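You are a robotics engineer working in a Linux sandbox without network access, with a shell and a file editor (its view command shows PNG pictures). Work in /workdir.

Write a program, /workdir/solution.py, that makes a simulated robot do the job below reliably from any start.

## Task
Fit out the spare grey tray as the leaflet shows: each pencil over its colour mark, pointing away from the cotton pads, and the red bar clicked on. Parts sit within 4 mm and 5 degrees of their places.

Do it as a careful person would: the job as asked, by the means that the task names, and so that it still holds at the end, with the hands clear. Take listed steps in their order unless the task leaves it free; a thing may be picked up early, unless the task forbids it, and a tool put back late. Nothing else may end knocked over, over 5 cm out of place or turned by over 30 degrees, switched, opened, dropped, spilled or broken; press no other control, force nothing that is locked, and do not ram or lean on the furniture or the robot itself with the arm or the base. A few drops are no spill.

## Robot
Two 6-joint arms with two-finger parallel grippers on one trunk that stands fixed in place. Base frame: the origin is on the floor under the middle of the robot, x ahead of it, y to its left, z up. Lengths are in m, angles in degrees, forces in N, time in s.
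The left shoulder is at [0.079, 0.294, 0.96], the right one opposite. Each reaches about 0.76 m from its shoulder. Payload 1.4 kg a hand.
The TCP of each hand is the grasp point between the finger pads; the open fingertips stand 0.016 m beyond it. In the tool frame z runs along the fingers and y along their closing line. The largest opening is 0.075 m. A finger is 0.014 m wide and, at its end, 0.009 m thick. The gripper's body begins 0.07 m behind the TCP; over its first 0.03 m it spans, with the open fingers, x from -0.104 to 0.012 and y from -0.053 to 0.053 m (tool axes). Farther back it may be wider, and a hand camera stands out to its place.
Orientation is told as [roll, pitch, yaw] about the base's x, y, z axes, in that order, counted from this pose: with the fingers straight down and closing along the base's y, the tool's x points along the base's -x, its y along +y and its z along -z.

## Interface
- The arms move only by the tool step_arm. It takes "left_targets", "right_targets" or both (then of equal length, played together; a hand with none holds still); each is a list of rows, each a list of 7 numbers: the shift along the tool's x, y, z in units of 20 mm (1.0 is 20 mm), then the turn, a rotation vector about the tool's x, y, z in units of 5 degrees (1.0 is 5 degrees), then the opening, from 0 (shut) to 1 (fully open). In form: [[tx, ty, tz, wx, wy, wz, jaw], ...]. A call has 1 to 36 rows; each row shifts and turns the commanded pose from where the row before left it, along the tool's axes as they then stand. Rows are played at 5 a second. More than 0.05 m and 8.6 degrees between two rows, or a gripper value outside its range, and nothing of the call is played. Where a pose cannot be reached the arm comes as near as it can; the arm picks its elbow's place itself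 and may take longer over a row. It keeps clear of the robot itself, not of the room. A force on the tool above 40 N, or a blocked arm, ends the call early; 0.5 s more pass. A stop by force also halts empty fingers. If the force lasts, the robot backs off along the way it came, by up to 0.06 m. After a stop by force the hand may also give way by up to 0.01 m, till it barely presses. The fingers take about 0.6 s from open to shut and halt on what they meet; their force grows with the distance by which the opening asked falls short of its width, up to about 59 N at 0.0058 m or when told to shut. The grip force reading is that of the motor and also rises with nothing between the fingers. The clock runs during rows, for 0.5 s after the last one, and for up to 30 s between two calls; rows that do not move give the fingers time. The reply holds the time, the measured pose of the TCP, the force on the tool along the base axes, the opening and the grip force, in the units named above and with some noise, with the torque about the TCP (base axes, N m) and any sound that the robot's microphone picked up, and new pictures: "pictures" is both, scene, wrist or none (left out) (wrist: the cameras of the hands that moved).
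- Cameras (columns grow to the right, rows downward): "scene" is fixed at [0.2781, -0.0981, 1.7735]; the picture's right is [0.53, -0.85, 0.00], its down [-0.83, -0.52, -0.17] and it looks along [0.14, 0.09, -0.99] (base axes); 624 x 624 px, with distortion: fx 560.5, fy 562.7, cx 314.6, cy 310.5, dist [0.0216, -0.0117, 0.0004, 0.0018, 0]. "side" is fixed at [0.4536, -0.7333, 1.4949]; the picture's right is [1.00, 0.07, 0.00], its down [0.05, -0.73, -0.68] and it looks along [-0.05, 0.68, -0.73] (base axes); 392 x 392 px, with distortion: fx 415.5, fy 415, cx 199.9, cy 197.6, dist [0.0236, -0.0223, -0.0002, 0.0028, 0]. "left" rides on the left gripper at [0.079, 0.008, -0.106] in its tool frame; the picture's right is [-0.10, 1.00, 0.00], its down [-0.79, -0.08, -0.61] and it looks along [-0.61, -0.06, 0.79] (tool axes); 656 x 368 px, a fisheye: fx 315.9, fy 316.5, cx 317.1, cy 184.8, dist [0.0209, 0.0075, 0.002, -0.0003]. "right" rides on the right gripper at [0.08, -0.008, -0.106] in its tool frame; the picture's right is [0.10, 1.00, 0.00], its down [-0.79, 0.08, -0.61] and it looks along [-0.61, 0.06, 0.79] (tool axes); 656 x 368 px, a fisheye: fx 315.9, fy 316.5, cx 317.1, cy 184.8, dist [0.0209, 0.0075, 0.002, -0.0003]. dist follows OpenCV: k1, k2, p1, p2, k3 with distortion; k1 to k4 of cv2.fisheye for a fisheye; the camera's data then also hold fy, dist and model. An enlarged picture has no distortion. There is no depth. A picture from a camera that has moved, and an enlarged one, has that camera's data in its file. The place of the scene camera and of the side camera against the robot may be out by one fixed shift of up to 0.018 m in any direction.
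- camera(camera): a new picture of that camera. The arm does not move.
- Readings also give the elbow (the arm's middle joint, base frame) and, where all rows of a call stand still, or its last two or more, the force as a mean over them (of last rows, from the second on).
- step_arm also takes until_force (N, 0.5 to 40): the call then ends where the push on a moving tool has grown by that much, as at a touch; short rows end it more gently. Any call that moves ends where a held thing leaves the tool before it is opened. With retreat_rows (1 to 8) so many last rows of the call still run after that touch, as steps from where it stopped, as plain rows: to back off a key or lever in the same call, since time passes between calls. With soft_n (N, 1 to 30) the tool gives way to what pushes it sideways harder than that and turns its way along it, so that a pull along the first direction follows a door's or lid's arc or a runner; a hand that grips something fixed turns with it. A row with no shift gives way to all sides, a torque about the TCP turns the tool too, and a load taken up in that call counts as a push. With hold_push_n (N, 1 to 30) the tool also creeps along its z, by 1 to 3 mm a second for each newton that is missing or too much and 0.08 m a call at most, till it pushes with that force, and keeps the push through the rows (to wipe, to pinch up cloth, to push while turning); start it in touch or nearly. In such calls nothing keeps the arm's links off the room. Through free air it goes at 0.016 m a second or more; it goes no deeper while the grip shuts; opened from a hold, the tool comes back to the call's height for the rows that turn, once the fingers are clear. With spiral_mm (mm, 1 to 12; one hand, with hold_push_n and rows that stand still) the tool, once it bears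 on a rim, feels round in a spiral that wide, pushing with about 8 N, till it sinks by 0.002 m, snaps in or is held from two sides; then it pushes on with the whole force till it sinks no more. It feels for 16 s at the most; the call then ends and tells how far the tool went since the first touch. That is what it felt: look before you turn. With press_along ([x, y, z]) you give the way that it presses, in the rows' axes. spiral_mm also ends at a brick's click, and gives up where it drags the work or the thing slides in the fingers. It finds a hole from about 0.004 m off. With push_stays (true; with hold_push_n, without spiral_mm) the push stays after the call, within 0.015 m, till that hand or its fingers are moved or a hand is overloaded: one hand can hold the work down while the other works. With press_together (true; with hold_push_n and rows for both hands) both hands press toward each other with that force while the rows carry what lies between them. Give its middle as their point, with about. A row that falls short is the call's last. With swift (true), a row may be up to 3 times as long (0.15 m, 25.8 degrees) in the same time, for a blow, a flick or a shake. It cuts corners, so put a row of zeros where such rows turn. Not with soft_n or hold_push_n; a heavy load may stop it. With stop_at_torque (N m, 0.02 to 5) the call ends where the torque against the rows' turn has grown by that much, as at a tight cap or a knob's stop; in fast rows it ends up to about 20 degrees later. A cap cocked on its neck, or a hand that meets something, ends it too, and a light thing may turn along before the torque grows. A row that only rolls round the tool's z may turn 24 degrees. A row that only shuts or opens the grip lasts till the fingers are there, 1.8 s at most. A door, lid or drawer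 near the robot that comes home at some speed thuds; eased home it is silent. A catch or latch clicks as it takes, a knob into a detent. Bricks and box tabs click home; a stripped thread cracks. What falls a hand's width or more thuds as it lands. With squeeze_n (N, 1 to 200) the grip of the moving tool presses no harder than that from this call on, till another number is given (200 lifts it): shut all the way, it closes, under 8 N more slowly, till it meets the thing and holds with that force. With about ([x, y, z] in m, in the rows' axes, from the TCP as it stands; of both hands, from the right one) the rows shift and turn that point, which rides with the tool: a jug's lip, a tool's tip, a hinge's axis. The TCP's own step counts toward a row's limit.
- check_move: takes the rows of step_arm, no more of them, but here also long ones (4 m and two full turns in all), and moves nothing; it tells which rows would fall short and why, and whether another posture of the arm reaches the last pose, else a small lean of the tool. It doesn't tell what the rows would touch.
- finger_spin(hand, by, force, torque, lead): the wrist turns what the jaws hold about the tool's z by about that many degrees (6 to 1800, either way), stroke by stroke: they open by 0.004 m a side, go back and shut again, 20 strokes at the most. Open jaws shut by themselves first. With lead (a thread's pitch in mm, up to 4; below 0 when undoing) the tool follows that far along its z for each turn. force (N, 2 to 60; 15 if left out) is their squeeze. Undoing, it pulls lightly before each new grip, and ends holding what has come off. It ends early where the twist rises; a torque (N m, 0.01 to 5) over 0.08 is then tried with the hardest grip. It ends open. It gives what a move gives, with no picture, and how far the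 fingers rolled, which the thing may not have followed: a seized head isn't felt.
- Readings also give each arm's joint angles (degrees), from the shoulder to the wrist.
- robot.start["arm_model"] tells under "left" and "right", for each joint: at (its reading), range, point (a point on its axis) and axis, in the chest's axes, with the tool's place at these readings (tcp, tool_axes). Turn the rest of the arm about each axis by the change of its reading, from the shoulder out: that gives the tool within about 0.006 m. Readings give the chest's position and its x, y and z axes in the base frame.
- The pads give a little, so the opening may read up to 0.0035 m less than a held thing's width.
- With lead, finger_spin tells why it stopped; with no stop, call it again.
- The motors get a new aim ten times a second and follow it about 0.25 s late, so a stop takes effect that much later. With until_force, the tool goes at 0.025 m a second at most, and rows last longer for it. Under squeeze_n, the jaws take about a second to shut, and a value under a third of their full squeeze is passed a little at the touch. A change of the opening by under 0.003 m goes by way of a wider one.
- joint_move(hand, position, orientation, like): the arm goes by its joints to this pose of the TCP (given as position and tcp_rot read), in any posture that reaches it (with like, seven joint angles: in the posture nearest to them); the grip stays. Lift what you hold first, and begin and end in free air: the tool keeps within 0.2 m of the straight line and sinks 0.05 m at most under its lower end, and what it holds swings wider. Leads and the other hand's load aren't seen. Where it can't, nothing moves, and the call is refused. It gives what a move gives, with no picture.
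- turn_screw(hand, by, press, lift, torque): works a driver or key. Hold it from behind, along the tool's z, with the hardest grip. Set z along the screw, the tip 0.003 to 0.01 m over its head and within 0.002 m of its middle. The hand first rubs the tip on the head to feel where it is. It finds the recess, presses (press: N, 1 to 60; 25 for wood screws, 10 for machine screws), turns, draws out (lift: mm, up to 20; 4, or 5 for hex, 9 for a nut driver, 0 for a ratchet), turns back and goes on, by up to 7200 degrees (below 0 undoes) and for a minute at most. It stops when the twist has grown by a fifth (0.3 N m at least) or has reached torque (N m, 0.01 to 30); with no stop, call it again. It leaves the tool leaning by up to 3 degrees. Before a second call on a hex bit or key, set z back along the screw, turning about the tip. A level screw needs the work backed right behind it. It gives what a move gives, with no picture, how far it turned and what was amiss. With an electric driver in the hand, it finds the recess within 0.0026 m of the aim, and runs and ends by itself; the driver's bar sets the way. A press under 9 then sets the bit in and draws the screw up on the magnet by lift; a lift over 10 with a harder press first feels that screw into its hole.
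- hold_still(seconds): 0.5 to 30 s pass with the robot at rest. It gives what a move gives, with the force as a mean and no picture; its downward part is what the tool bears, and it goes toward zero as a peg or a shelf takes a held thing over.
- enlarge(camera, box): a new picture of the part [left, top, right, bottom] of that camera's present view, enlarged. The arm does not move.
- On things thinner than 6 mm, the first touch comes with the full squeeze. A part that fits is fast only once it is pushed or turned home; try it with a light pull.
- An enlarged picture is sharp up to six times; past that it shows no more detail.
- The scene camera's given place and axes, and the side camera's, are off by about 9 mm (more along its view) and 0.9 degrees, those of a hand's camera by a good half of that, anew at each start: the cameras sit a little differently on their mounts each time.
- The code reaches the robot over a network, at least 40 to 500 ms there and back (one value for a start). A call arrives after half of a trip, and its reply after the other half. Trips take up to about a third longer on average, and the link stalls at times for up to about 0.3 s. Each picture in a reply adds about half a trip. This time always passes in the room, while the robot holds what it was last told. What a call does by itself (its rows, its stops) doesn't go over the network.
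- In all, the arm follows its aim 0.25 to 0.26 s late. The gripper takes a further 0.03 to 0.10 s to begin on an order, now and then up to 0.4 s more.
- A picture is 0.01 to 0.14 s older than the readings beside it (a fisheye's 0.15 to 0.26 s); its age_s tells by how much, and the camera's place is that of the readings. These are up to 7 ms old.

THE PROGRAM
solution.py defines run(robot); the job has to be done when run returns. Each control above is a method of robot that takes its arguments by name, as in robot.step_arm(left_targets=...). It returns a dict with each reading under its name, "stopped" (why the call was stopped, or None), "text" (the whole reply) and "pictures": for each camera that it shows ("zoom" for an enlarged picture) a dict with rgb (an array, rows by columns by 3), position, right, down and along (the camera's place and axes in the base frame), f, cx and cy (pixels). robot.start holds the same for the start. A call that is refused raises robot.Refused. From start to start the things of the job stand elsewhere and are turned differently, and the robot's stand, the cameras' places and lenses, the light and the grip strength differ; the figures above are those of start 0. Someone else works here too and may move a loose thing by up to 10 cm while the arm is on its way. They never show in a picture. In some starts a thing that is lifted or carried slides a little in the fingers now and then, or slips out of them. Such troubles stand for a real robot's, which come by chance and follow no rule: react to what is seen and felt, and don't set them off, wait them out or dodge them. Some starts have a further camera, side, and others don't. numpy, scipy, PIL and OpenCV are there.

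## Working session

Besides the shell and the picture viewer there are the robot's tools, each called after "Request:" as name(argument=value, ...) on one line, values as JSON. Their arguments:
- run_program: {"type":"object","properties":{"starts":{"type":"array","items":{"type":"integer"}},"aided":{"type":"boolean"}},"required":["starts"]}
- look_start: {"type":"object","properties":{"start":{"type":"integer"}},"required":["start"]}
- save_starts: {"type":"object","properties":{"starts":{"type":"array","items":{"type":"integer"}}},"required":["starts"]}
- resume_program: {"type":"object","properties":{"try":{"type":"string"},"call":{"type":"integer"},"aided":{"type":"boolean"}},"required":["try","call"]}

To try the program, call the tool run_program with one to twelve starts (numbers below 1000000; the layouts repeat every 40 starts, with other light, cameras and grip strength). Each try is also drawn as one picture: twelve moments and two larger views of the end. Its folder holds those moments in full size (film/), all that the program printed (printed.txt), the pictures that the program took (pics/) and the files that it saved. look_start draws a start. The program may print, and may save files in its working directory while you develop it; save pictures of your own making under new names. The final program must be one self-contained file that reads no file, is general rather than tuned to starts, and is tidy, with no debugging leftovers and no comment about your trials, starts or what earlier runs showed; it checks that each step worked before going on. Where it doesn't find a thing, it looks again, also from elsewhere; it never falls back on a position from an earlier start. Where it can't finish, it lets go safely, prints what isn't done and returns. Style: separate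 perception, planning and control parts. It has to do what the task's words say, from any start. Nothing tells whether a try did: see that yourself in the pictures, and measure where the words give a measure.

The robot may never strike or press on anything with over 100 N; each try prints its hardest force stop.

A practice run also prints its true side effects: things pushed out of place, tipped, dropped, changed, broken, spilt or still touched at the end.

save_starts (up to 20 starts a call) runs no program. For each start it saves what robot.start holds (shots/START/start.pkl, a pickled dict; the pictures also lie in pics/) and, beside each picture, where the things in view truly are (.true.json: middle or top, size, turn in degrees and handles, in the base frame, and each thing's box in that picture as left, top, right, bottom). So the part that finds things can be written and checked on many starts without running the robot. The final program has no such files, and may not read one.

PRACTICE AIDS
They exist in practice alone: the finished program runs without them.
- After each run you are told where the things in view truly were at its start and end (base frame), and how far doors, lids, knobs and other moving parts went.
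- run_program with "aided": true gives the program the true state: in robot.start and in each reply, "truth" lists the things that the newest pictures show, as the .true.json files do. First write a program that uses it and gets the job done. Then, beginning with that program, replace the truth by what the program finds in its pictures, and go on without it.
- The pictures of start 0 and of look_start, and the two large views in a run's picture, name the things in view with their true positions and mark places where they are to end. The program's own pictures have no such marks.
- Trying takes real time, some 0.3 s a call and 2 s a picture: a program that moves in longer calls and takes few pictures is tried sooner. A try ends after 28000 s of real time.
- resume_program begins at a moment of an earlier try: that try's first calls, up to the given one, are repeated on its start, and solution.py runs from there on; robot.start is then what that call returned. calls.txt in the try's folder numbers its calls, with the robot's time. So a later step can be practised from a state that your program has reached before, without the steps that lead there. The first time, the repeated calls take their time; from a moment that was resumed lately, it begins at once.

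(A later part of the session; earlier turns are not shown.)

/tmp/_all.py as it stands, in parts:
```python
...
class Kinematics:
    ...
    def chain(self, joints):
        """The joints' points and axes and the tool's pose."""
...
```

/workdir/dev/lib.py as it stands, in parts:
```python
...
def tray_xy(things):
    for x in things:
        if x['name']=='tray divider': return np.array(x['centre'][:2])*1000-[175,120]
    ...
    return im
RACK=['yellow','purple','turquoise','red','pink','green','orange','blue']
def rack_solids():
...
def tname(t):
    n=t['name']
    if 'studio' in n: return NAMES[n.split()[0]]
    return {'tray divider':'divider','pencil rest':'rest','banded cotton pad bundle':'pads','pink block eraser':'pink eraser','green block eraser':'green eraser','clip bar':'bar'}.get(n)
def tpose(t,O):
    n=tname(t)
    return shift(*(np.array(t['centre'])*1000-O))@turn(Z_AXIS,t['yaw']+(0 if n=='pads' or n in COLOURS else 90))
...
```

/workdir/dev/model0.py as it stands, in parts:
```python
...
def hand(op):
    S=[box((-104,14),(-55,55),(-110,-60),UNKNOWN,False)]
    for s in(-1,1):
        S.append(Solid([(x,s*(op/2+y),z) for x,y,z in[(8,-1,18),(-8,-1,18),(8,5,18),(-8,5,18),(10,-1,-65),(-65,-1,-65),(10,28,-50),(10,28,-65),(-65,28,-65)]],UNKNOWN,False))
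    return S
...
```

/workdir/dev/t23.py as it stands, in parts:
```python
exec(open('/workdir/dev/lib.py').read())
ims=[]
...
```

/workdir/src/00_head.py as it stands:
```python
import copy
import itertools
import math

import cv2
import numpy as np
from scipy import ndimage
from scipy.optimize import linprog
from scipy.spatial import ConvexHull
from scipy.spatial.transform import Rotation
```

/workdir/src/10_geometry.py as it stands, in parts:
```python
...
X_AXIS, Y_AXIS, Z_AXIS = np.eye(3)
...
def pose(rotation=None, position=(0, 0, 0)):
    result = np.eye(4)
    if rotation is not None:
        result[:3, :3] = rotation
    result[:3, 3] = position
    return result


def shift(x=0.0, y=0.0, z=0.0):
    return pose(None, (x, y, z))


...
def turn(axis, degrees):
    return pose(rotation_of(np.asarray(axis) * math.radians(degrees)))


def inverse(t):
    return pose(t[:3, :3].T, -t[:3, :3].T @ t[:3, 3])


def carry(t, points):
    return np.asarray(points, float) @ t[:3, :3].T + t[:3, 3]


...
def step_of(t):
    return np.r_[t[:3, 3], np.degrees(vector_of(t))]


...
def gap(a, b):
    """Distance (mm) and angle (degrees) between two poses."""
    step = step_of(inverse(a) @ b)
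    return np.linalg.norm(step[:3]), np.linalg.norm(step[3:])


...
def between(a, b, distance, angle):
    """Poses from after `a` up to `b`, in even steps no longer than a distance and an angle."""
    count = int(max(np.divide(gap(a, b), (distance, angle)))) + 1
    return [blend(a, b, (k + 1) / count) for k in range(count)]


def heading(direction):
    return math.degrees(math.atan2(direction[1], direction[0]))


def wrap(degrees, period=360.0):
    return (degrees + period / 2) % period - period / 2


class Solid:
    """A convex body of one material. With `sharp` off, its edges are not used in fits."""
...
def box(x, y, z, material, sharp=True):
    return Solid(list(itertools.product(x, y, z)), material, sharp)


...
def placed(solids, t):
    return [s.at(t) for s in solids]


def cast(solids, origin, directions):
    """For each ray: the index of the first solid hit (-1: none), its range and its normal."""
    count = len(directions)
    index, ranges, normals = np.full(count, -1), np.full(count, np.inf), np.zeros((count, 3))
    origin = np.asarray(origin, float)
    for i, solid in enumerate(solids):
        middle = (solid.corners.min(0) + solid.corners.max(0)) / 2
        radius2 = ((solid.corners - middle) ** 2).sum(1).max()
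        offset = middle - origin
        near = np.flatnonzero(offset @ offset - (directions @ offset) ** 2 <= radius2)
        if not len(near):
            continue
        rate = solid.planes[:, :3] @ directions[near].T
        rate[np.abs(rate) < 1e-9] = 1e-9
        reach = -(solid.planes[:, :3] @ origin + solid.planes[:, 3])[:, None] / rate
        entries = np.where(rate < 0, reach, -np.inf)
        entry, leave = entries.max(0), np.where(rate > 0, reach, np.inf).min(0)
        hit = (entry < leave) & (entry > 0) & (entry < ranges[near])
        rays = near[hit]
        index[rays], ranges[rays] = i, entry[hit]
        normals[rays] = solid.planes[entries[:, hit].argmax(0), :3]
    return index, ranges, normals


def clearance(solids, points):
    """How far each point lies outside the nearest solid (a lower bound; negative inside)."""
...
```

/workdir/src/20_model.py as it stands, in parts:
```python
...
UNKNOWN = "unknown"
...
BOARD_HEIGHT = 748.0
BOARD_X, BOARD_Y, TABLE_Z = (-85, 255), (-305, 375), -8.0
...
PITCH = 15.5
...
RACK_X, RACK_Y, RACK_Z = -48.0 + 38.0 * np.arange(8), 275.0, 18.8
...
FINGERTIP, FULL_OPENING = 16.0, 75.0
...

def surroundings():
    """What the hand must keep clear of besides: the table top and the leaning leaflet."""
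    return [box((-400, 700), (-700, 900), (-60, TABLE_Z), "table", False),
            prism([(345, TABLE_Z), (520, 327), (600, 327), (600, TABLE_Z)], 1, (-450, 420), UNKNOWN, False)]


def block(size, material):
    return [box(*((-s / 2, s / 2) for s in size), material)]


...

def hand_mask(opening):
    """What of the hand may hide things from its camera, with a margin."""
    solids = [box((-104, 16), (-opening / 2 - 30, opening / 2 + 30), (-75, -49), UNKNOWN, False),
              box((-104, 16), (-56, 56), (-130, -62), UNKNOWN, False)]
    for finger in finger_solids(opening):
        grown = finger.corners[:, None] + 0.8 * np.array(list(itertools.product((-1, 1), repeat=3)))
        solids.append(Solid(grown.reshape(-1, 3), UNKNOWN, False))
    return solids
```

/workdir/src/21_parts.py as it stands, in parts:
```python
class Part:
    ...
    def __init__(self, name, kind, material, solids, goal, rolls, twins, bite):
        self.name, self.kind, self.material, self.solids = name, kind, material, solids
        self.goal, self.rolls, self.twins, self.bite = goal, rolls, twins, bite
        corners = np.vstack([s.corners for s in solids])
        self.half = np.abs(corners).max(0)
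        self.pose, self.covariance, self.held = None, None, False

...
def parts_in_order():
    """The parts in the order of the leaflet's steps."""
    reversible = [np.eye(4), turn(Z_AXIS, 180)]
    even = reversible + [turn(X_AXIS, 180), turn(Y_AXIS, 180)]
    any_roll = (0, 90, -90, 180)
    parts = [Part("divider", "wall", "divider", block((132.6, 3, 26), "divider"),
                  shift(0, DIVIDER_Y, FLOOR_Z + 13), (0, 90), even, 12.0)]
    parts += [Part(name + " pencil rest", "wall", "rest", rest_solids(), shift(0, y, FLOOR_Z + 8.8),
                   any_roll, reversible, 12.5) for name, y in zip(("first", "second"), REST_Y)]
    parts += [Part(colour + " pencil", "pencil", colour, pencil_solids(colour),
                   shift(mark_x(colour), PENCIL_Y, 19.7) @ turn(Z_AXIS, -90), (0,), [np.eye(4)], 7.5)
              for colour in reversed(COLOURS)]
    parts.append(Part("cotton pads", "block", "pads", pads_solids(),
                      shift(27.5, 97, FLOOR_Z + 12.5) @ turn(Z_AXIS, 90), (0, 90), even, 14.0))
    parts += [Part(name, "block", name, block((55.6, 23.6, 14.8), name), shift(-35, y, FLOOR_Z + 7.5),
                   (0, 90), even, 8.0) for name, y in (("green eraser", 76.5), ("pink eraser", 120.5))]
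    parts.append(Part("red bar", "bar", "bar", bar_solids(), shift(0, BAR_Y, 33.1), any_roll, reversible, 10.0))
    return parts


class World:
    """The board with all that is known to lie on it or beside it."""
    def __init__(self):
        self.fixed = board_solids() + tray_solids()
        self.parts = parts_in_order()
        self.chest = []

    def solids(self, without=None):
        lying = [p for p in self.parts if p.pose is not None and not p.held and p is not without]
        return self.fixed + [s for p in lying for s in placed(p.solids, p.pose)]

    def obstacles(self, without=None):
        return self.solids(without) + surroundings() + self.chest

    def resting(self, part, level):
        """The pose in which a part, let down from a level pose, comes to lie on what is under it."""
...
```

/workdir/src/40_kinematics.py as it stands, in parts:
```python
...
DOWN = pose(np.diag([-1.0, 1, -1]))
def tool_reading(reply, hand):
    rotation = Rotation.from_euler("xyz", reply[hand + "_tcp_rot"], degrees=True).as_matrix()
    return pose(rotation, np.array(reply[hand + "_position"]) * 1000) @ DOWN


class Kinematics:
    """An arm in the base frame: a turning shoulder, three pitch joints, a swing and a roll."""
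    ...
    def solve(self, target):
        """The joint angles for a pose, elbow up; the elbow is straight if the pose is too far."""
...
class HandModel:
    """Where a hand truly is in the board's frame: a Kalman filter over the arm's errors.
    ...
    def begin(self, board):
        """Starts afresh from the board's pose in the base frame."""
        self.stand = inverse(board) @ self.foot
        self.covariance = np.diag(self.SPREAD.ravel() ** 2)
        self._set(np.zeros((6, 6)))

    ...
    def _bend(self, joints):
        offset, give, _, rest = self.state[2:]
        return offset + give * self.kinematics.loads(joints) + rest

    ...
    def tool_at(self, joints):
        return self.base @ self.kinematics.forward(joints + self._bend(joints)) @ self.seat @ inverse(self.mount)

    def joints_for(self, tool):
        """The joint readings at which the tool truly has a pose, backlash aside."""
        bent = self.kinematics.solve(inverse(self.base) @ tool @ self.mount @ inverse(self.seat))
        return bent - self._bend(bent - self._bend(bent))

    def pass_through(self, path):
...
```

View /workdir/v/a.png

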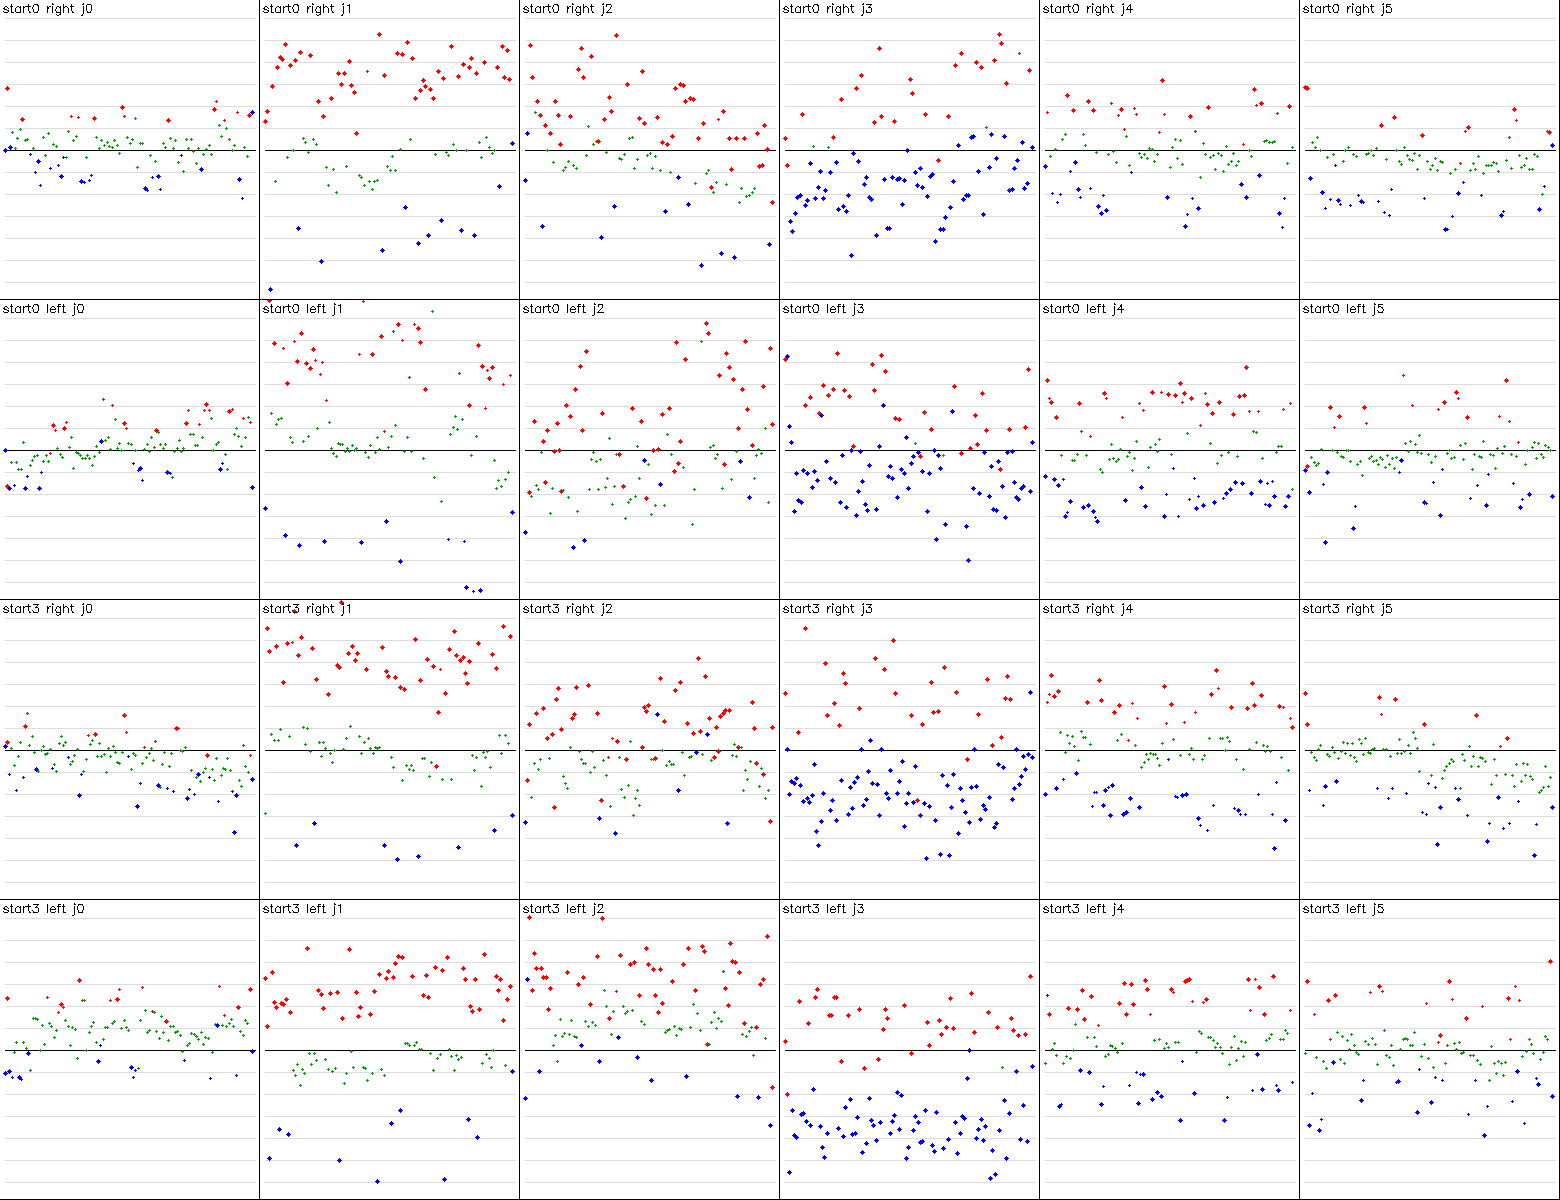

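```bash
cd /workdir && python - <<'EOF'
p='src/10_geometry.py'; s=open(p).read()
s=s.replace('''def cast(solids, origin, directions):''','''def wire(solids, spacing):
    """Points along the edges of solids."""
    points = [np.linspace(a, b, int(np.linalg.norm(b - a) / spacing) + 2) for s in solids for a, b in s.edges]
    return np.unique(np.vstack(points).round(3), axis=0)


def cast(solids, origin, directions):''')
s=s.replace('''def inverse(t):''','''def pivot(point, axis, degrees):
    return shift(*point) @ turn(axis, degrees) @ shift(*-np.asarray(point))


def inverse(t):''')
open(p,'w').write(s)

p='src/20_model.py'; s=open(p).read()
s=s.replace('''def hand_mask(opening):''','''def hand_solids(opening):
    """The room that a hand takes up, in the tool's frame: its fingers, and all the rest."""
    sections = [(FINGERTIP, -7, 9.0), (-11, -28.5, 9.5), (-50, -66, 24)]
    fingers = [Solid([(x, side * (opening / 2 + y), z) for z, back, thickness in pair
                      for x in (back, 7) for y in (0, thickness)], UNKNOWN)
               for side in (-1, 1) for pair in (sections[:2], sections[1:])]
    body = [box((-75, 10), (-opening / 2 - 24, opening / 2 + 24), (-70, -50), UNKNOWN),
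            box((-104, 12), (-53, 53), (-100, -70), UNKNOWN), box((-85, 0), (-40, 40), (-250, -100), UNKNOWN),
            box((0, 70), (-14, 14), (-130, -104), UNKNOWN), box((64, 96), (-24, 24), (-126, -92), UNKNOWN)]
    return fingers, body


@functools.lru_cache(maxsize=None)
def hand_points(opening):
    """Points on the fingers and on the rest of a hand, for an opening in whole millimetres."""
    fingers, body = hand_solids(opening)
    return np.vstack([wire(fingers[::2], 3.5), wire(fingers[1::2], 10)]), wire(body, 18)


def hand_mask(opening):''')
s=s.replace('''def block(size, material):''','''def chest_solids():
    """The plate that carries the arms, in the base frame."""
    return [box((-200, 160), (-430, 430), (900, 919), UNKNOWN, False)]


def block(size, material):''')
open(p,'w').write(s)

p='src/00_head.py'; s=open(p).read()
s=s.replace("import copy\nimport itertools\nimport math\n","import copy\nimport functools\nimport itertools\nimport math\nfrom collections import namedtuple\n")
open(p,'w').write(s)

p='src/21_parts.py'; s=open(p).read()
s=s.replace('''        corners = np.vstack([s.corners for s in solids])
        self.half = np.abs(corners).max(0)
''','''        self.points = wire(solids, 4.0)
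        self.half = np.abs(self.points).max(0)
''')
s=s.replace("        self.chest = []\n","")
s=s.replace("surroundings() + self.chest","surroundings()")
s=s.replace("(0,), [np.eye(4)], 7.5)","(0,), [np.eye(4)], 7.3)")
s=s.replace("(0, 90), even, 8.0)","(0, 90), even, 7.5)")
open(p,'w').write(s)

p='src/40_kinematics.py'; s=open(p).read()
s=s.replace('''    def joints_for(self, tool):
        """The joint readings at which the tool truly has a pose, backlash aside."""
        bent = self.kinematics.solve(inverse(self.base) @ tool @ self.mount @ inverse(self.seat))
        return bent - self._bend(bent - self._bend(bent))
''','''    def in_base(self, tool):
        """A true pose of the tool as the bent arm holds it in the base frame."""
        return inverse(self.base) @ tool @ self.mount @ inverse(self.seat)

    def joints_for(self, tool):
        """The joint readings at which the tool truly has a pose, backlash aside."""
        bent = self.kinematics.solve(self.in_base(tool))
        return bent - self._bend(bent - self._bend(bent))
''')
open(p,'w').write(s)
EOF
cat > src/45_plan.py <<'EOF'
# ======================================================================
# Planning: grasps, ways to let go, and routes
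#
# Each choice has a cost: nothing for an upright hand with room to spare, infinity if it cannot be.
# ======================================================================

Grasp = namedtuple("Grasp", "hand hold width cost")
Pick = namedtuple("Pick", "cost grasp tool opening")
Put = namedtuple("Put", "cost place opening final")
Handover = namedtuple("Handover", "cost place grasp")
CHEST = chest_solids()
HOVER = 38.0


def cheapest(options, refine, tries=14):
    """The best refined option, where `refine` can only add to an option's cost; None if none holds."""
    best = None
    for option in sorted(options, key=lambda o: o[0]):
        if option[0] >= (best.cost if best else np.inf) or tries == 0:
            break
        refined = refine(*option)
        if refined and refined.cost < np.inf:
            tries -= 1
            best = refined if best is None or refined.cost < best.cost else best
    return best


def margins(model, tool):
    """How far an arm stays from its joints' limits (degrees) and its hand from the chest (mm)."""
    based = model.in_base(tool)
    slack = model.kinematics.slack(model.kinematics.solve(based) - model.state[2])
    if slack < 0 or based[0, 3] > 380:
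        return slack, np.inf
    return slack, clearance(CHEST, carry(based, hand_points(30)[1])).min()


def effort(model, tool, rise=HOVER):
    """The cost for an arm to hold its tool at a pose and straight above it."""
    worst = np.full(2, np.inf)
    for height in (rise, 0.0):
        worst = np.minimum(worst, margins(model, shift(z=height) @ tool))
        if worst[0] < 2.5 or worst[1] < 14:
            return np.inf
    return ((np.maximum([10, 32] - worst, 0) / [5, 14]) ** 2).sum()


def crowding(obstacles, tool, opening):
    """The cost of a hand's nearness to things."""
    fingers, body = hand_points(math.ceil(opening))
    room = np.r_[clearance(obstacles, carry(tool, fingers)), (clearance(obstacles, carry(tool, body)) - 5) / 3]
    return np.inf if room.min() < 0.3 else (np.maximum(1 - np.sort(room)[:12] / 3, 0) ** 2).mean() * 3


def pointing(spot, yaw, lean, distance):
    """The pose of a tool that points at a spot from a distance, leaning away from its camera's side."""
    return shift(*spot) @ turn(Z_AXIS, yaw) @ turn(Y_AXIS, -lean) @ DOWN @ shift(z=-distance)


def vantage(model, spot, yaws, distance):
    """A pose from which a hand's camera sees a spot, looking along one of `yaws` as nearly as it can."""
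    options = [((swing / 30) ** 2 + ((lean - 10) / 20) ** 2 + (more / 40) ** 2,
                pointing(spot, yaw + swing, lean, distance + more))
               for yaw in yaws for swing in (0, -25, 25, -55, 55, -90, 90)
               for lean in (-15, 0, 10, 25, 40) for more in (0, 50, 110)]
    best = cheapest(options, lambda cost, tool: Put(cost + effort(model, tool, 0.0), tool, None, False))
    return best and best.place


def route(model, target, points, obstacles):
    """True poses that take a hand, whose shape with its load is `points`, clear of things to a pose."""
    def raised(t, height):
        return shift(z=max(0.0, height - carry(t, points)[:, 2].min())) @ t

    start, ways = model.tool(), []
    for height in (-100, 45, 80, 120, 170, 230):
        top, end = raised(start, height), raised(target, height)
        first, last = model.joints_for(top), model.joints_for(end)
        count = int(max(np.abs(last - first).max() / 6.5, gap(top, end)[0] / 32, gap(top, end)[1] / 7)) + 1
        crossing = [raised(model.tool_at(q), height) for q in np.linspace(first, last, count + 1)[1:]]
        rising, sinking = between(start, top, 25, 7), between(end, target, 25, 7)
        room = min(clearance(obstacles, carry(t, points)).min() for t in [top] + crossing)
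        slack, chest = np.min([margins(model, t) for t in rising + crossing + sinking], 0)
        ways.append((min(room - 9 - min(count, 6), chest - 12, slack * 5), rising + crossing + sinking))
        if ways[-1][0] > 0:
            break
    return max(ways, key=lambda way: way[0])[1]


class Planner:
    """Ways to bring one part to its place: straight, by way of a free spot, or from hand to hand."""

    LEANS = (-30, -20, -10, 0, 10, 20, 28, 36)
    STOPOVER, HANDOVER = 5.0, 8.0

    def __init__(self, world, models, part):
        self.world, self.models, self.part = world, models, part
        self.obstacles = world.obstacles(part)

    def grasps(self, face):
        """Grasps across the part by either hand, from the side that `face` turns its z to."""
        part, points = self.part, carry(inverse(face), self.part.points)
        for offset in PITCH * np.arange(-4, 5):
            if abs(offset) > part.half[0] - 10:
                continue
            slab = points[np.abs(points[:, 0] - offset) < 6.9]
            top = slab[:, 2].max()
            across = slab[slab[:, 2] > top - part.bite, 1]
            for end, lean in itertools.product((0, 180), self.LEANS):
                tip = (offset, (across.min() + across.max()) / 2, top - part.bite + 4 * abs(math.sin(math.radians(lean))))
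                hold = face @ pointing(tip, end, lean, FINGERTIP)
                x, _, z = carry(inverse(hold), (part.half[0] * (1 if end else -1), 0, 0))
                unseen = min(max(11 - heading((z + 106, 79 - x)), 0) / 4, 1.7) ** 2
                cost = (lean / 20) ** 2 + 2.5 * (offset / part.half[0]) ** 2 + unseen
                yield from (Grasp(hand, hold, np.ptp(across), cost) for hand in self.models)

    def rolled(self, grasp, degrees):
        """The turn about the part's length that swings a hand round what it grips."""
        centre = np.zeros(3) if self.part.kind == "pencil" else carry(grasp.hold, (0, 0, FINGERTIP - 4))
        return pivot(centre, X_AXIS, degrees)

    def reachable_picks(self):
        """Grasps that an arm reaches where the part lies, each with a cost and the hand's roll."""
        part = self.part
        face = max((turn(X_AXIS, a) for a in (0, 90, 180, 270)), key=lambda f: (part.pose @ f)[2, 2])
        ease = 25 if part.kind == "pencil" else 14
        for grasp in self.grasps(face):
            for size in (0, 12) if part.kind == "block" else (0, 12, 22, 30, 38):
                efforts = {roll: effort(self.models[grasp.hand], part.pose @ self.rolled(grasp, roll) @ grasp.hold)
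                           for roll in {size, -size}}
                yield from ((grasp.cost + cost + (roll / ease) ** 2, grasp, roll)
                            for roll, cost in efforts.items() if cost < np.inf)
                if min(efforts.values()) < 0.3:
                    break

    def roomy_pick(self, cost, grasp, roll):
        """A pick with its depth and its opening fitted to what lies around."""
        part, picks = self.part, []
        itself = placed(part.solids, part.pose)
        span = grasp.width + 8 * abs(math.sin(math.radians(roll))) * (part.kind != "pencil")
        for rise in np.arange(0, part.bite - 4.4, 1.0 if part.kind == "pencil" else 1.5):
            lifted = grasp._replace(hold=grasp.hold @ shift(z=-rise), cost=grasp.cost + 2.5 * rise / part.bite)
            tool = part.pose @ self.rolled(grasp, roll) @ lifted.hold
            shut = crowding(self.obstacles, tool, grasp.width)
            for spare, tight in ((16, 0.0), (10, 0.6), (6, 2.0)) if shut < np.inf else ():
                opening = min(span + spare, FULL_OPENING)
                crowded = max(shut, crowding(self.obstacles + itself, tool, opening))
                picks.append(Pick(cost + lifted.cost - grasp.cost + tight + crowded, lifted, tool, opening))
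                if crowded < shut + 0.3:
                    break
            if picks and shut < 0.4 and picks[-1].cost < np.inf:
                break
        return min(picks, key=lambda p: p.cost, default=None)

    def seats(self, grasp):
        """Poses at or just over the part's place in which a grasp may let go of it, with their costs."""
        part, model = self.part, self.models[grasp.hand]
        pencil = part.kind == "pencil"
        for twin, roll in itertools.product(part.twins, (0, 14, -14, 26, -26) if pencil else (0,)):
            seat = part.goal @ twin @ turn(X_AXIS, roll)
            if (seat @ grasp.hold)[2, 2] < -0.65:
                cost = effort(model, seat @ grasp.hold) + (roll / 25) ** 2
                if cost < np.inf:
                    yield cost, seat

    def ending(self, grasp):
        """How a grasp best lets go of the part at its place; None if it cannot."""
        pencil = self.part.kind == "pencil"
        opening = grasp.width + (4.0 if pencil else 7.0)
        offsets = list(itertools.product((0, 2, -2), (0, 2.5, 5, 8, 11, 15)) if pencil
                       else itertools.product((0,), (0, 1.5, 3, 5)))
        options = [(cost + 0.4 * abs(aside) + 0.15 * lift, shift(aside, 0, lift) @ seat)
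                   for cost, seat in self.seats(grasp) for aside, lift in offsets]
        return cheapest(options, lambda cost, place: Put(
            cost + crowding(self.obstacles, place @ grasp.hold, opening), place, opening, True), 5)

    @functools.cached_property
    def finishers(self):
        """Good grasps for the last leg, of each hand and from each end, with the cost of that leg."""
        groups = {}
        for grasp in self.grasps(np.eye(4)):
            cost = grasp.cost + min((cost for cost, _ in self.seats(grasp)), default=np.inf)
            key = grasp.hand, grasp.hold[0, 0] > 0, np.sign(round(carry(grasp.hold, (0, 0, FINGERTIP))[0] / 40))
            groups.setdefault(key, []).append((cost, grasp))
        best = [option for options in groups.values() for option in sorted(options, key=lambda o: o[0])[:2]]
        endings = [(grasp, self.ending(grasp)) for cost, grasp in best if cost < np.inf]
        return [grasp._replace(cost=grasp.cost + ending.cost) for grasp, ending in endings if ending]

    @functools.cached_property
    def free_spots(self):
        """Poses in which the part would lie upright and free on the board, with their costs."""
        part, cell = self.part, 4.0
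        taken = np.ones((int(np.ptp(BOARD_X) / cell) + 2, int(np.ptp(BOARD_Y) / cell) + 2), np.uint8)
        taken[1:-1, 1:-1] = 0
        corner = np.array([BOARD_X[0], BOARD_Y[0]]) - cell / 2
        for solid in self.world.solids(part):
            if solid.corners[:, 2].max() > 1:
                cv2.fillConvexPoly(taken, cv2.convexHull(np.int32((solid.corners[:, :2] - corner) / cell + 0.5)[:, ::-1].copy()), 1)
        room = ndimage.distance_transform_edt(1 - taken) * cell
        outline = np.array(list(itertools.product(np.linspace(-1, 1, 13), (-1, 1), (0,)))) * part.half
        spots = []
        for x, y, yaw in itertools.product(range(*BOARD_X, 25), range(*BOARD_Y, 25), range(0, 360, 30)):
            spot = shift(x, y, -part.points[:, 2].min()) @ turn(Z_AXIS, yaw)
            least = ndimage.map_coordinates(room, ((carry(spot, outline)[:, :2] - corner) / cell).T, order=0).min()
            if least > 10:
                spots.append(((max(30 - least, 0) / 15) ** 2, spot))
        return spots

    @functools.cached_property
    def stopovers(self):
        """Free spots from which some finisher reaches the part, with the cost of all that follows."""
        last_legs = sorted(self.finishers, key=lambda grasp: grasp.cost)
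        options = []
        for cost, spot in self.free_spots[::len(self.free_spots) // 400 + 1]:
            best = np.inf
            for grasp in last_legs:
                if grasp.cost < best:
                    best = min(best, grasp.cost + effort(self.models[grasp.hand], spot @ grasp.hold))
            options.append((self.STOPOVER + cost + best, spot))
        return options

    def set_down(self, grasp, options):
        """The best of some spots for a grasp to leave the part on; None if it reaches none."""
        def refine(cost, spot):
            tool, opening = spot @ grasp.hold, grasp.width + 8
            cost += effort(self.models[grasp.hand], tool) if tool[2, 2] < -0.65 else np.inf
            if cost < np.inf:
                lifted = shift(z=max(0.0, 1.0 - carry(tool, hand_points(math.ceil(opening))[0])[:, 2].min()))
                return Put(cost + crowding(self.obstacles, lifted @ tool, opening), lifted @ spot, opening, False)
            return None
        return cheapest(options, refine, 6)

    def meeting(self, cost, giver, taker):
        """Where two hands best meet to pass the part between their grasps; None if they cannot."""
        fingers, body = hand_points(math.ceil(taker.width + 24))
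        others = placed(sum(hand_solids(giver.width + 12), []), giver.hold)
        room = min(clearance(others, carry(taker.hold, points)).min() - margin
                   for points, margin in ((fingers, 8), (body, 14)))
        if room < 0:
            return None
        down = giver.hold[:3, 2] + taker.hold[:3, 2]
        roll = math.degrees(math.atan2(-down[1], -down[2]) if np.hypot(*down[1:]) > 0.3 else math.pi / 2)
        options = []
        for x, y, yaw, more in itertools.product((340, 400), (0, -90, 90), range(0, 360, 20), (0, -20, 20, 180)):
            middle = carry(self.models[giver.hand].base, (x, y, BOARD_HEIGHT + 95))
            options.append((cost + (max(15 - room, 0) / 10) ** 2 + (wrap(more, 180) / 30) ** 2 + abs(y) / 200,
                            shift(*middle) @ turn(Z_AXIS, yaw) @ turn(X_AXIS, roll + more)))

        def refine(cost, place):
            for grasp in (giver, taker):
                tool = place @ grasp.hold
                side = (self.models[grasp.hand].in_base(tool))[1, 2] * (1 if grasp.hand == "right" else -1)
                if tool[2, 2] > 0.15 or side < 0.3:
                    return None
                cost += effort(self.models[grasp.hand], tool, 0.0) + effort(self.models[grasp.hand], tool @ shift(z=-45), 0.0)
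            if cost < np.inf:
                cost += sum(crowding(self.obstacles, place @ g.hold @ shift(z=back), FULL_OPENING)
                            for g in (giver, taker) for back in (0, -45))
            return Handover(cost, place, taker)
        return cheapest(options, refine, 8)

    def onward(self, grasp):
        """What best follows once a grasp holds the part: a Put or a Handover; None if nothing can."""
        part = self.part
        ways = [self.ending(grasp)]
        if ways[0] is None or ways[0].cost > self.STOPOVER:
            if abs(grasp.hold[1, 2]) < 0.7 and any((twin @ grasp.hold)[2, 2] < -0.65 for twin in part.twins):
                ways.append(self.set_down(grasp, self.stopovers))
            else:
                options = [(self.HANDOVER + taker.cost, grasp, taker._replace(hold=twin @ taker.hold))
                           for taker in self.finishers for twin in part.twins if taker.hand != grasp.hand]
                ways.append(cheapest(options, self.meeting, 3))
        return min((way for way in ways if way), key=lambda way: way.cost, default=None)

    def plan(self, keep=None):
        """The pick that begins the best whole way; None if there is none.

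        A pick like `keep`, for which the hand is already on its way, is preferred.
        """
        def bonus(grasp):
            same = keep and keep.hand == grasp.hand and max(gap(keep.hold, grasp.hold)) < 9
            return 0.0 if same or keep is None else 1.0

        def refine(_, cost, grasp, roll):
            pick = self.roomy_pick(cost, grasp, roll)
            onward = pick and pick.cost < np.inf and self.onward(pick.grasp)
            return pick._replace(cost=pick.cost + onward.cost) if onward else None

        options, detour = [], self.STOPOVER if self.part.pose[2, 2] > 0.7 else self.HANDOVER
        for cost, grasp, roll in self.reachable_picks():
            rest = min((cost for cost, _ in self.seats(grasp)), default=np.inf)
            options.append((cost + bonus(grasp) + min(rest, detour), cost + bonus(grasp), grasp, roll))
        return cheapest(options, refine, 8)
EOF
cat > dev/t24.py <<'EOF'
exec(open('/workdir/dev/lib.py').read())
def desc(W,p,g):
    h=g.hold; tip=carry(h,(0,0,16)); sg=1 if h[0,0]>0 else -1
    return '%s off%+d lean%+d'%(g.hand[0],tip[0]*sg,-np.degrees(np.arcsin(h[0,2]))*sg)
for s in map(int,sys.argv[1:]):
    d,T=start(s); O=np.r_[tray_xy(T),748]; W=World(); M={}
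    for h in('left','right'):
        K=Kinematics(d,h); M[h]=HandModel(K,shift(79,8,-106),K.solve(tool_reading(d,h))); M[h].begin(shift(*O))
    rests=[t for t in T if tname(t)=='rest']
    for p in W.parts:
        if p.kind=='pencil': p.pose=shift(RACK_X[RACK.index(p.material)],RACK_Y,RACK_Z)@turn(Z_AXIS,90 if p.material in('turquoise','orange') else -90); continue
        t=rests.pop() if p.material=='rest' else [t for t in T if tname(t)==p.material][0]
        p.pose=W.resting(p,tpose(t,O)@turn(X_AXIS,90 if t['tilt']>60 else 0))
    print('start',s,O[:2])
    for p in W.parts:
        txt=''
        for leg in range(3):
            t0=time.time(); P=Planner(W,M,p); k=P.plan()
            if k is None: txt+=' NO PLAN'; break
            o=P.onward(k.grasp); roll=step_of(inverse(p.pose)@k.tool@inverse(k.grasp.hold))[3]
            txt+=' | %.1f %s roll%+d open%d'%(k.cost,desc(W,p,k.grasp),roll,k.opening-k.grasp.width)
            if isinstance(o,Handover):
                txt+=' HANDOVER %s at %s'%(desc(W,p,o.grasp),step_of(o.place).round()); o=P.onward(o.grasp)
            txt+=(' -> %s'%(step_of(inverse(p.goal)@o.place)[:4].round() if p.kind=='pencil' else (o.place-p.goal)[2,3].round(1)) if o.final else ' STOP %s'%step_of(o.place)[[0,1,5]].round())+' %.1fs'%(time.time()-t0)
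            if o.final: break
            p.pose=o.place
        p.pose=p.goal
        print('  %-18s'%p.name,txt,flush=True)
EOF
OMP_NUM_THREADS=1 python dev/t24.py 0 > /tmp/o3 2>&1 & OMP_NUM_THREADS=1 python dev/t24.py 5 > /tmp/o8 2>&1; wait; cat /tmp/o3 /tmp/o8
```

```text
start 0 [356. -95.]
  divider             | 1.1 l off+15 lean+10 roll-12 open17 -> 0.0 1.0s
  first pencil rest   | 1.0 r off+0 lean+20 roll+0 open16 -> 0.0 1.0s
  second pencil rest  | 0.1 r off+15 lean+0 roll+0 open16 -> 0.0 0.8s
  pink pencil         | 3.3 l off+31 lean+10 roll+0 open16 -> [ 0.  0. 15. 14.] 3.2s
  purple pencil       | 2.1 l off+31 lean+10 roll+0 open16 -> [ 0.  0.  5. 14.] 2.2s
  blue pencil         | 2.2 l off+31 lean+0 roll+12 open16 -> [ 0.  0.  2. 26.] 1.5s
  turquoise pencil    | 2.0 l off+31 lean+0 roll+0 open16 -> [ 0.  0.  2. 26.] 0.8s
  green pencil        | 2.0 l off+31 lean+0 roll+0 open16 -> [ 0.  0.  2. 26.] 1.4s
  yellow pencil       | 1.9 l off+31 lean+0 roll+0 open16 -> [ 0.  0.  8. 14.] 2.1s
  orange pencil       | 1.8 l off+31 lean+0 roll+0 open16 -> [ 0.  0.  8. 14.] 1.2s
  red pencil          | 3.5 l off+31 lean+10 roll+0 open16 -> [ 0.  0. 15.  0.] 3.4s
  cotton pads         | 0.0 r off+0 lean+0 roll+0 open16 -> 0.0 0.4s
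  green eraser        | 0.2 r off+0 lean+0 roll+0 open16 -> 1.5 0.2s
  pink eraser         | 1.7 r off+0 lean+10 roll-12 open17 -> 1.5 0.3s
  red bar             | 2.1 r off+15 lean+28 roll+0 open16 -> 0.0 1.3s
start 5 [356. -95.]
  divider             | 1.1 l off+15 lean+10 roll-12 open17 -> 0.0 1.0s
  first pencil rest   | 0.4 r off+15 lean+10 roll+0 open16 -> 0.0 0.9s
  second pencil rest  NO PLAN
  pink pencil         | 3.3 l off+31 lean+10 roll+0 open16 -> [ 0.  0. 15. 14.] 3.0s
  purple pencil       | 2.1 l off+31 lean+10 roll+0 open16 -> [ 0.  0.  5. 14.] 1.8s
  blue pencil         | 2.2 l off+31 lean+0 roll+12 open16 -> [ 0.  0.  2. 26.] 1.7s
  turquoise pencil    | 2.0 l off+31 lean+0 roll+0 open16 -> [ 0.  0.  2. 26.] 1.2s
  green pencil        | 2.0 l off+31 lean+0 roll+0 open16 -> [ 0.  0.  2. 26.] 1.7s
  yellow pencil       | 1.9 l off+31 lean+0 roll+0 open16 -> [ 0.  0.  8. 14.] 1.9s
  orange pencil       | 1.8 l off+31 lean+0 roll+0 open16 -> [ 0.  0.  8. 14.] 1.6s
  red pencil          | 3.5 l off+31 lean+10 roll+0 open16 -> [ 0.  0. 15.  0.] 3.4s
  cotton pads         | 0.0 r off+0 lean+0 roll+0 open16 -> 0.0 0.4s
  green eraser        | 0.9 r off+0 lean+0 roll+0 open16 -> 1.5 0.3s
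  pink eraser         | 0.2 r off+0 lean+0 roll+0 open16 -> 1.5 0.2s
  red bar             | 1.1 r off+15 lean+20 roll+0 open16 -> 0.0 0.9s
```

```bash
cd /workdir && python - <<'EOF'
p='src/45_plan.py'; s=open(p).read()
s=s.replace('''        for rise in np.arange(0, part.bite - 4.4, 1.0 if part.kind == "pencil" else 1.5):
''','''        most = part.bite - (5.6 if part.kind == "pencil" else 4.3) + 3 * abs(grasp.hold[0, 2])
        for rise in np.linspace(0, most, int(most / 1.3) + 2):
''')
open(p,'w').write(s)
EOF
OMP_NUM_THREADS=1 python dev/t24.py 1 2 3 4 5 6 7 8 9 > /tmp/o3 2>&1 & OMP_NUM_THREADS=1 python dev/t24.py 10 11 12 13 14 15 16 17 18 19 > /tmp/o8 2>&1; wait; cat /tmp/o3 /tmp/o8 | grep -E "start|NO PLAN|STOP|HAND|\| ([5-9]|[1-9][0-9])\.|Error|roll[+-][23].*-> [0-9]"
```

```text
start 1 [406. -45.]
start 2 [256. -95.]
  second pencil rest  | 17.5 r off+49 lean+20 roll+0 open16 HANDOVER l off+46 lean-10 at [ 144.   95.   95.   19.  -53. -132.] -> 0.0 9.0s
start 3 [306.  55.]
  red bar             | 6.5 r off-15 lean+20 roll+12 open17 -> 0.0 0.9s
start 4 [306.  55.]
start 5 [356. -95.]
  second pencil rest  NO PLAN
start 6 [306. -95.]
  red bar             | 2.9 r off+15 lean+0 roll+21 open18 -> 0.0 1.6s
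start 7 [ 256. -145.]
  orange pencil       | 5.1 r off+31 lean+0 roll-29 open16 -> [  0.   0.  15. -26.] 2.2s
start 8 [256.   5.]
  second pencil rest  | 5.1 r off+15 lean-20 roll+12 open11 -> 0.0 1.3s
  cotton pads         NO PLAN
  pink eraser         | 9.1 r off+0 lean-10 roll+0 open16 STOP [140. -80.  30.] 1.4s | 6.8 l off+0 lean-29 roll-12 open11 -> 5.0 1.7s
start 9 [356.   5.]
start 10 [406. -45.]
  red bar             | 9.7 r off+16 lean+20 roll+38 open20 -> 0.0 1.2s
start 11 [406.  55.]
  second pencil rest  | 9.5 l off+17 lean+20 roll-29 open10 -> 0.0 1.3s
  red bar             | 2.7 r off+15 lean+0 roll+21 open18 -> 0.0 0.9s
start 12 [356. -45.]
  pink eraser         NO PLAN
start 13 [306. -95.]
  first pencil rest   | 5.8 l off+15 lean+0 roll-21 open12 -> 0.0 1.7s
  second pencil rest  | 5.5 r off-14 lean+36 roll-12 open11 -> 0.0 0.8s
start 14 [256. -45.]
  red bar             | 13.6 r off+46 lean+0 roll-12 open17 HANDOVER l off-15 lean-10 at [ 84.  45.  95.   0.  70. 166.] -> 0.0 19.7s
start 15 [406. -95.]
  second pencil rest  | 7.5 r off+46 lean+36 roll-12 open17 -> 5.0 0.9s
start 16 [406.   5.]
  first pencil rest   | 8.2 l off+16 lean+10 roll-29 open10 -> 0.0 2.9s
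start 17 [306. -95.]
start 18 [356. -45.]
  second pencil rest  | 5.5 r off+31 lean+36 roll+0 open16 -> 0.0 0.9s
start 19 [306. -95.]
```

```bash
cd /workdir && python - <<'EOF'
p='src/45_plan.py'; s=open(p).read()
s=s.replace('''(0, 12) if part.kind == "block" else (0, 12, 22, 30, 38):''','''(0, 12, 21, 30) if part.kind == "block" else (0, 12, 21, 30, 38):''')
open(p,'w').write(s)
s=open('dev/t24.py').read()
a=s.index('for s in map'); b=s.index("    print('start'")
body=s[a:b].split('\n',1)[1]
open('dev/plib.py','w').write(s[:a]+'def setup(s):\n'+body+'    return W,M,O\n')
open('dev/t24.py','w').write("exec(open('/workdir/dev/plib.py').read())\nfor s in map(int,sys.argv[1:]):\n    W,M,O=setup(s)\n"+s[b:])
EOF
cat > dev/t25.py <<'EOF'
exec(open('/workdir/dev/plib.py').read())
for s,i in((5,2),(8,11),(12,13)):
    W,M,O=setup(s); p=W.parts[i]
    for q in W.parts[:i]: q.pose=q.goal
    P=Planner(W,M,p); L=sorted(P.reachable_picks(),key=lambda l:l[0]); print(s,p.name,step_of(p.pose),len(L))
    for c,g,r in L[:8]:
        k=P.roomy_pick(c,g,r); t=time.time()
        o=k and k.cost<np.inf and P.onward(k.grasp)
        print('  %.1f'%c,desc(W,p,g),r,k and (round(k.cost,1),k.opening),o and o.cost,'%.1f'%(time.time()-t))
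EOF
python dev/t25.py
```

```text
5 second pencil rest [307.   187.    -5.    43.27  99.52  99.52] 23
  3.3 l off+31 lean+28 -12 None None 0.0
  3.8 l off+31 lean+36 0 None None 0.0
  3.9 l off+46 lean+28 -12 None None 0.0
  4.0 l off+0 lean+36 -12 None None 0.0
  4.1 l off+15 lean+36 -12 None None 0.0
  4.3 l off+15 lean+36 0 None None 0.0
  4.3 l off+15 lean+28 -21 None None 0.0
  4.5 l off+46 lean+36 0 None None 0.0
8 cotton pads [ -61.   -313.     10.98    6.18    6.56  -90.83] 103
  3.7 r off+0 lean+0 -21 (np.float64(5.2), np.float64(56.866943596362404)) 0.0 0.0
  3.9 r off+0 lean+0 -21 (np.float64(5.3), np.float64(56.866943596362404)) 0.0 0.0
  4.0 r off+15 lean+0 -21 (np.float64(5.0), np.float64(56.06694359636241)) 0.0 0.0
  4.1 r off+0 lean+10 -21 (np.float64(5.6), np.float64(56.866943596362404)) 0.0 0.0
  4.1 r off+15 lean+0 -21 (np.float64(5.9), np.float64(56.06694359636241)) 0.0 0.0
  4.1 r off+0 lean-10 -21 (np.float64(5.3), np.float64(56.866943596362404)) 5.0 0.9
  4.3 r off+15 lean+10 -21 (np.float64(7.5), np.float64(52.06694359636241)) 0.0 0.0
  4.3 r off+15 lean+10 -21 (np.float64(5.3), np.float64(56.06694359636241)) 0.0 0.0
12 pink eraser [267.   -69.     3.4  -18.4   11.72 -64.26] 0
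```

```bash
cd /workdir && python - <<'EOF'
p='src/45_plan.py'; s=open(p).read()
s=s.replace('"hand hold width cost")','"hand hold width cost face")')
s=s.replace('''        """Grasps across the part by either hand, from the side that `face` turns its z to."""
        part, points = self.part, carry(inverse(face), self.part.points)
        for offset in PITCH * np.arange(-4, 5):
            if abs(offset) > part.half[0] - 10:
                continue
''','''        """Grasps by either hand that come down the z of `face` and close along its y."""
        part, points = self.part, carry(inverse(face), self.part.points)
        half = points[:, 0].max()
        for offset in PITCH * np.arange(-4, 5):
            if abs(offset) > half - 10:
                continue
''')
s=s.replace('''                x, _, z = carry(inverse(hold), (part.half[0] * (1 if end else -1), 0, 0))''','''                x, _, z = carry(inverse(hold) @ face, (half if end else -half, 0, 0))''')
s=s.replace("2.5 * (offset / part.half[0]) ** 2","2.5 * (offset / half) ** 2")
s=s.replace("np.ptp(across), cost) for hand","np.ptp(across), cost, face) for hand")
s=s.replace('''        """The turn about the part's length that swings a hand round what it grips."""''','''        """The turn, in the part's frame, that swings a hand sideways round what it grips."""''')
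s=s.replace("return pivot(centre, X_AXIS, degrees)","return pivot(centre, grasp.face[:3, 0], degrees)")
s=s.replace('''        for grasp in self.grasps(face):
            for size''','''        faces = [face, face @ turn(Z_AXIS, 90)] if 2 * part.half[0] < FULL_OPENING - 10 else [face]
        for grasp in itertools.chain(*map(self.grasps, faces)):
            for size''')
s=s.replace("3 * abs(grasp.hold[0, 2])","3 * abs(grasp.hold[:3, 2] @ grasp.face[:3, 0])")
s=s.replace("grasp._replace(hold=grasp.hold @ shift(z=-rise), cost","grasp._replace(hold=shift(*rise * grasp.face[:3, 2]) @ grasp.hold, cost")
s=s.replace("((fingers, 8), (body, 14))","((fingers, 7), (body, 9))")
s=s.replace("(max(15 - room, 0) / 10) ** 2","(max(8 - room, 0) / 8) ** 2")
s=s.replace('''            if (seat @ grasp.hold)[2, 2] < -0.65:''','''            if (seat @ grasp.hold)[2, 2] < -0.65 and abs(grasp.hold[0, 1]) < 0.5:''')
a=s.index('        options = []\n        for x, y, yaw, more'); b=s.index('    def onward')
s=s[:a]+'''        options = []
        for yaw, more in itertools.product(range(0, 360, 20), (0, -20, 20, 180)):
            rotation = turn(Z_AXIS, yaw) @ turn(X_AXIS, roll + more)
            ways = [(self.models[g.hand].in_base(rotation @ g.hold)[1:3, 2] * (1 if g.hand == "right" else -1, -1))
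                    for g in (giver, taker)]
            if np.all(np.array(ways) > (0.3, -0.15)):
                options += [(cost + (max(8 - room, 0) / 8) ** 2 + (wrap(more, 180) / 30) ** 2 + abs(y) / 200,
                             shift(*carry(self.models[giver.hand].base, (x, y, BOARD_HEIGHT + 95))) @ rotation)
                            for x, y in itertools.product((350, 410), (0, -90, 90))]

        def refine(cost, place):
            tools = [(self.models[g.hand], place @ g.hold @ shift(z=back)) for g in (giver, taker) for back in (0, -45)]
            for model, tool in tools:
                cost += effort(model, tool, 0.0) / 2 if cost < np.inf else 0
            if cost < np.inf:
                cost += sum(crowding(self.obstacles, tool, FULL_OPENING) for _, tool in tools)
            return Handover(cost, place, taker)
        return cheapest(options, refine, 4)

'''+s[b:]
s=s.replace("    for height in (rise, 0.0):","    for height in {rise, 0.0}:")
open(p,'w').write(s)
EOF
OMP_NUM_THREADS=1 python dev/t24.py 2 5 8 7 > /tmp/o3 2>&1 & OMP_NUM_THREADS=1 python dev/t24.py 12 14 15 > /tmp/o8 2>&1; wait; cat /tmp/o3 /tmp/o8 | grep -E "start|NO PLAN|STOP|HAND|\| ([5-9]|[1-9][0-9])\.|Error|roll[+-][23].*-> [0-9]"
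```

```text
start 2 [256. -95.]
  second pencil rest  | 16.7 r off+46 lean+20 roll+0 open16 HANDOVER l off+46 lean-10 at [  94.   95.   95.   19.  -53. -132.] -> 0.0 10.8s
start 5 [356. -95.]
  second pencil rest  | 15.6 l off+31 lean+36 roll+0 open16 HANDOVER r off+31 lean+0 at [-6.  5. 95. 37. 14. 38.] -> 0.0 3.7s
start 8 [256.   5.]
  second pencil rest  | 5.1 r off+15 lean-20 roll+12 open11 -> 0.0 1.6s
  cotton pads         | 5.0 r off+15 lean+0 roll-21 open12 -> 0.0 1.0s
  pink eraser         | 8.8 r off+0 lean+0 roll+0 open15 STOP [140. -80.  30.] 1.1s | 6.8 l off+0 lean-29 roll-12 open11 -> 5.0 1.1s
start 7 [ 256. -145.]
  orange pencil       | 5.1 r off+31 lean+0 roll-29 open16 -> [  0.   0.  15. -26.] 1.6s
start 12 [356. -45.]
  pink eraser         NO PLAN
start 14 [256. -45.]
  red bar             | 13.4 r off+46 lean+0 roll-12 open17 HANDOVER l off-15 lean-10 at [ 94.  45.  95.   0.  70. 166.] -> 0.0 11.4s
start 15 [406. -95.]
  second pencil rest  | 7.5 r off+46 lean+36 roll-12 open17 -> 5.0 0.9s
```

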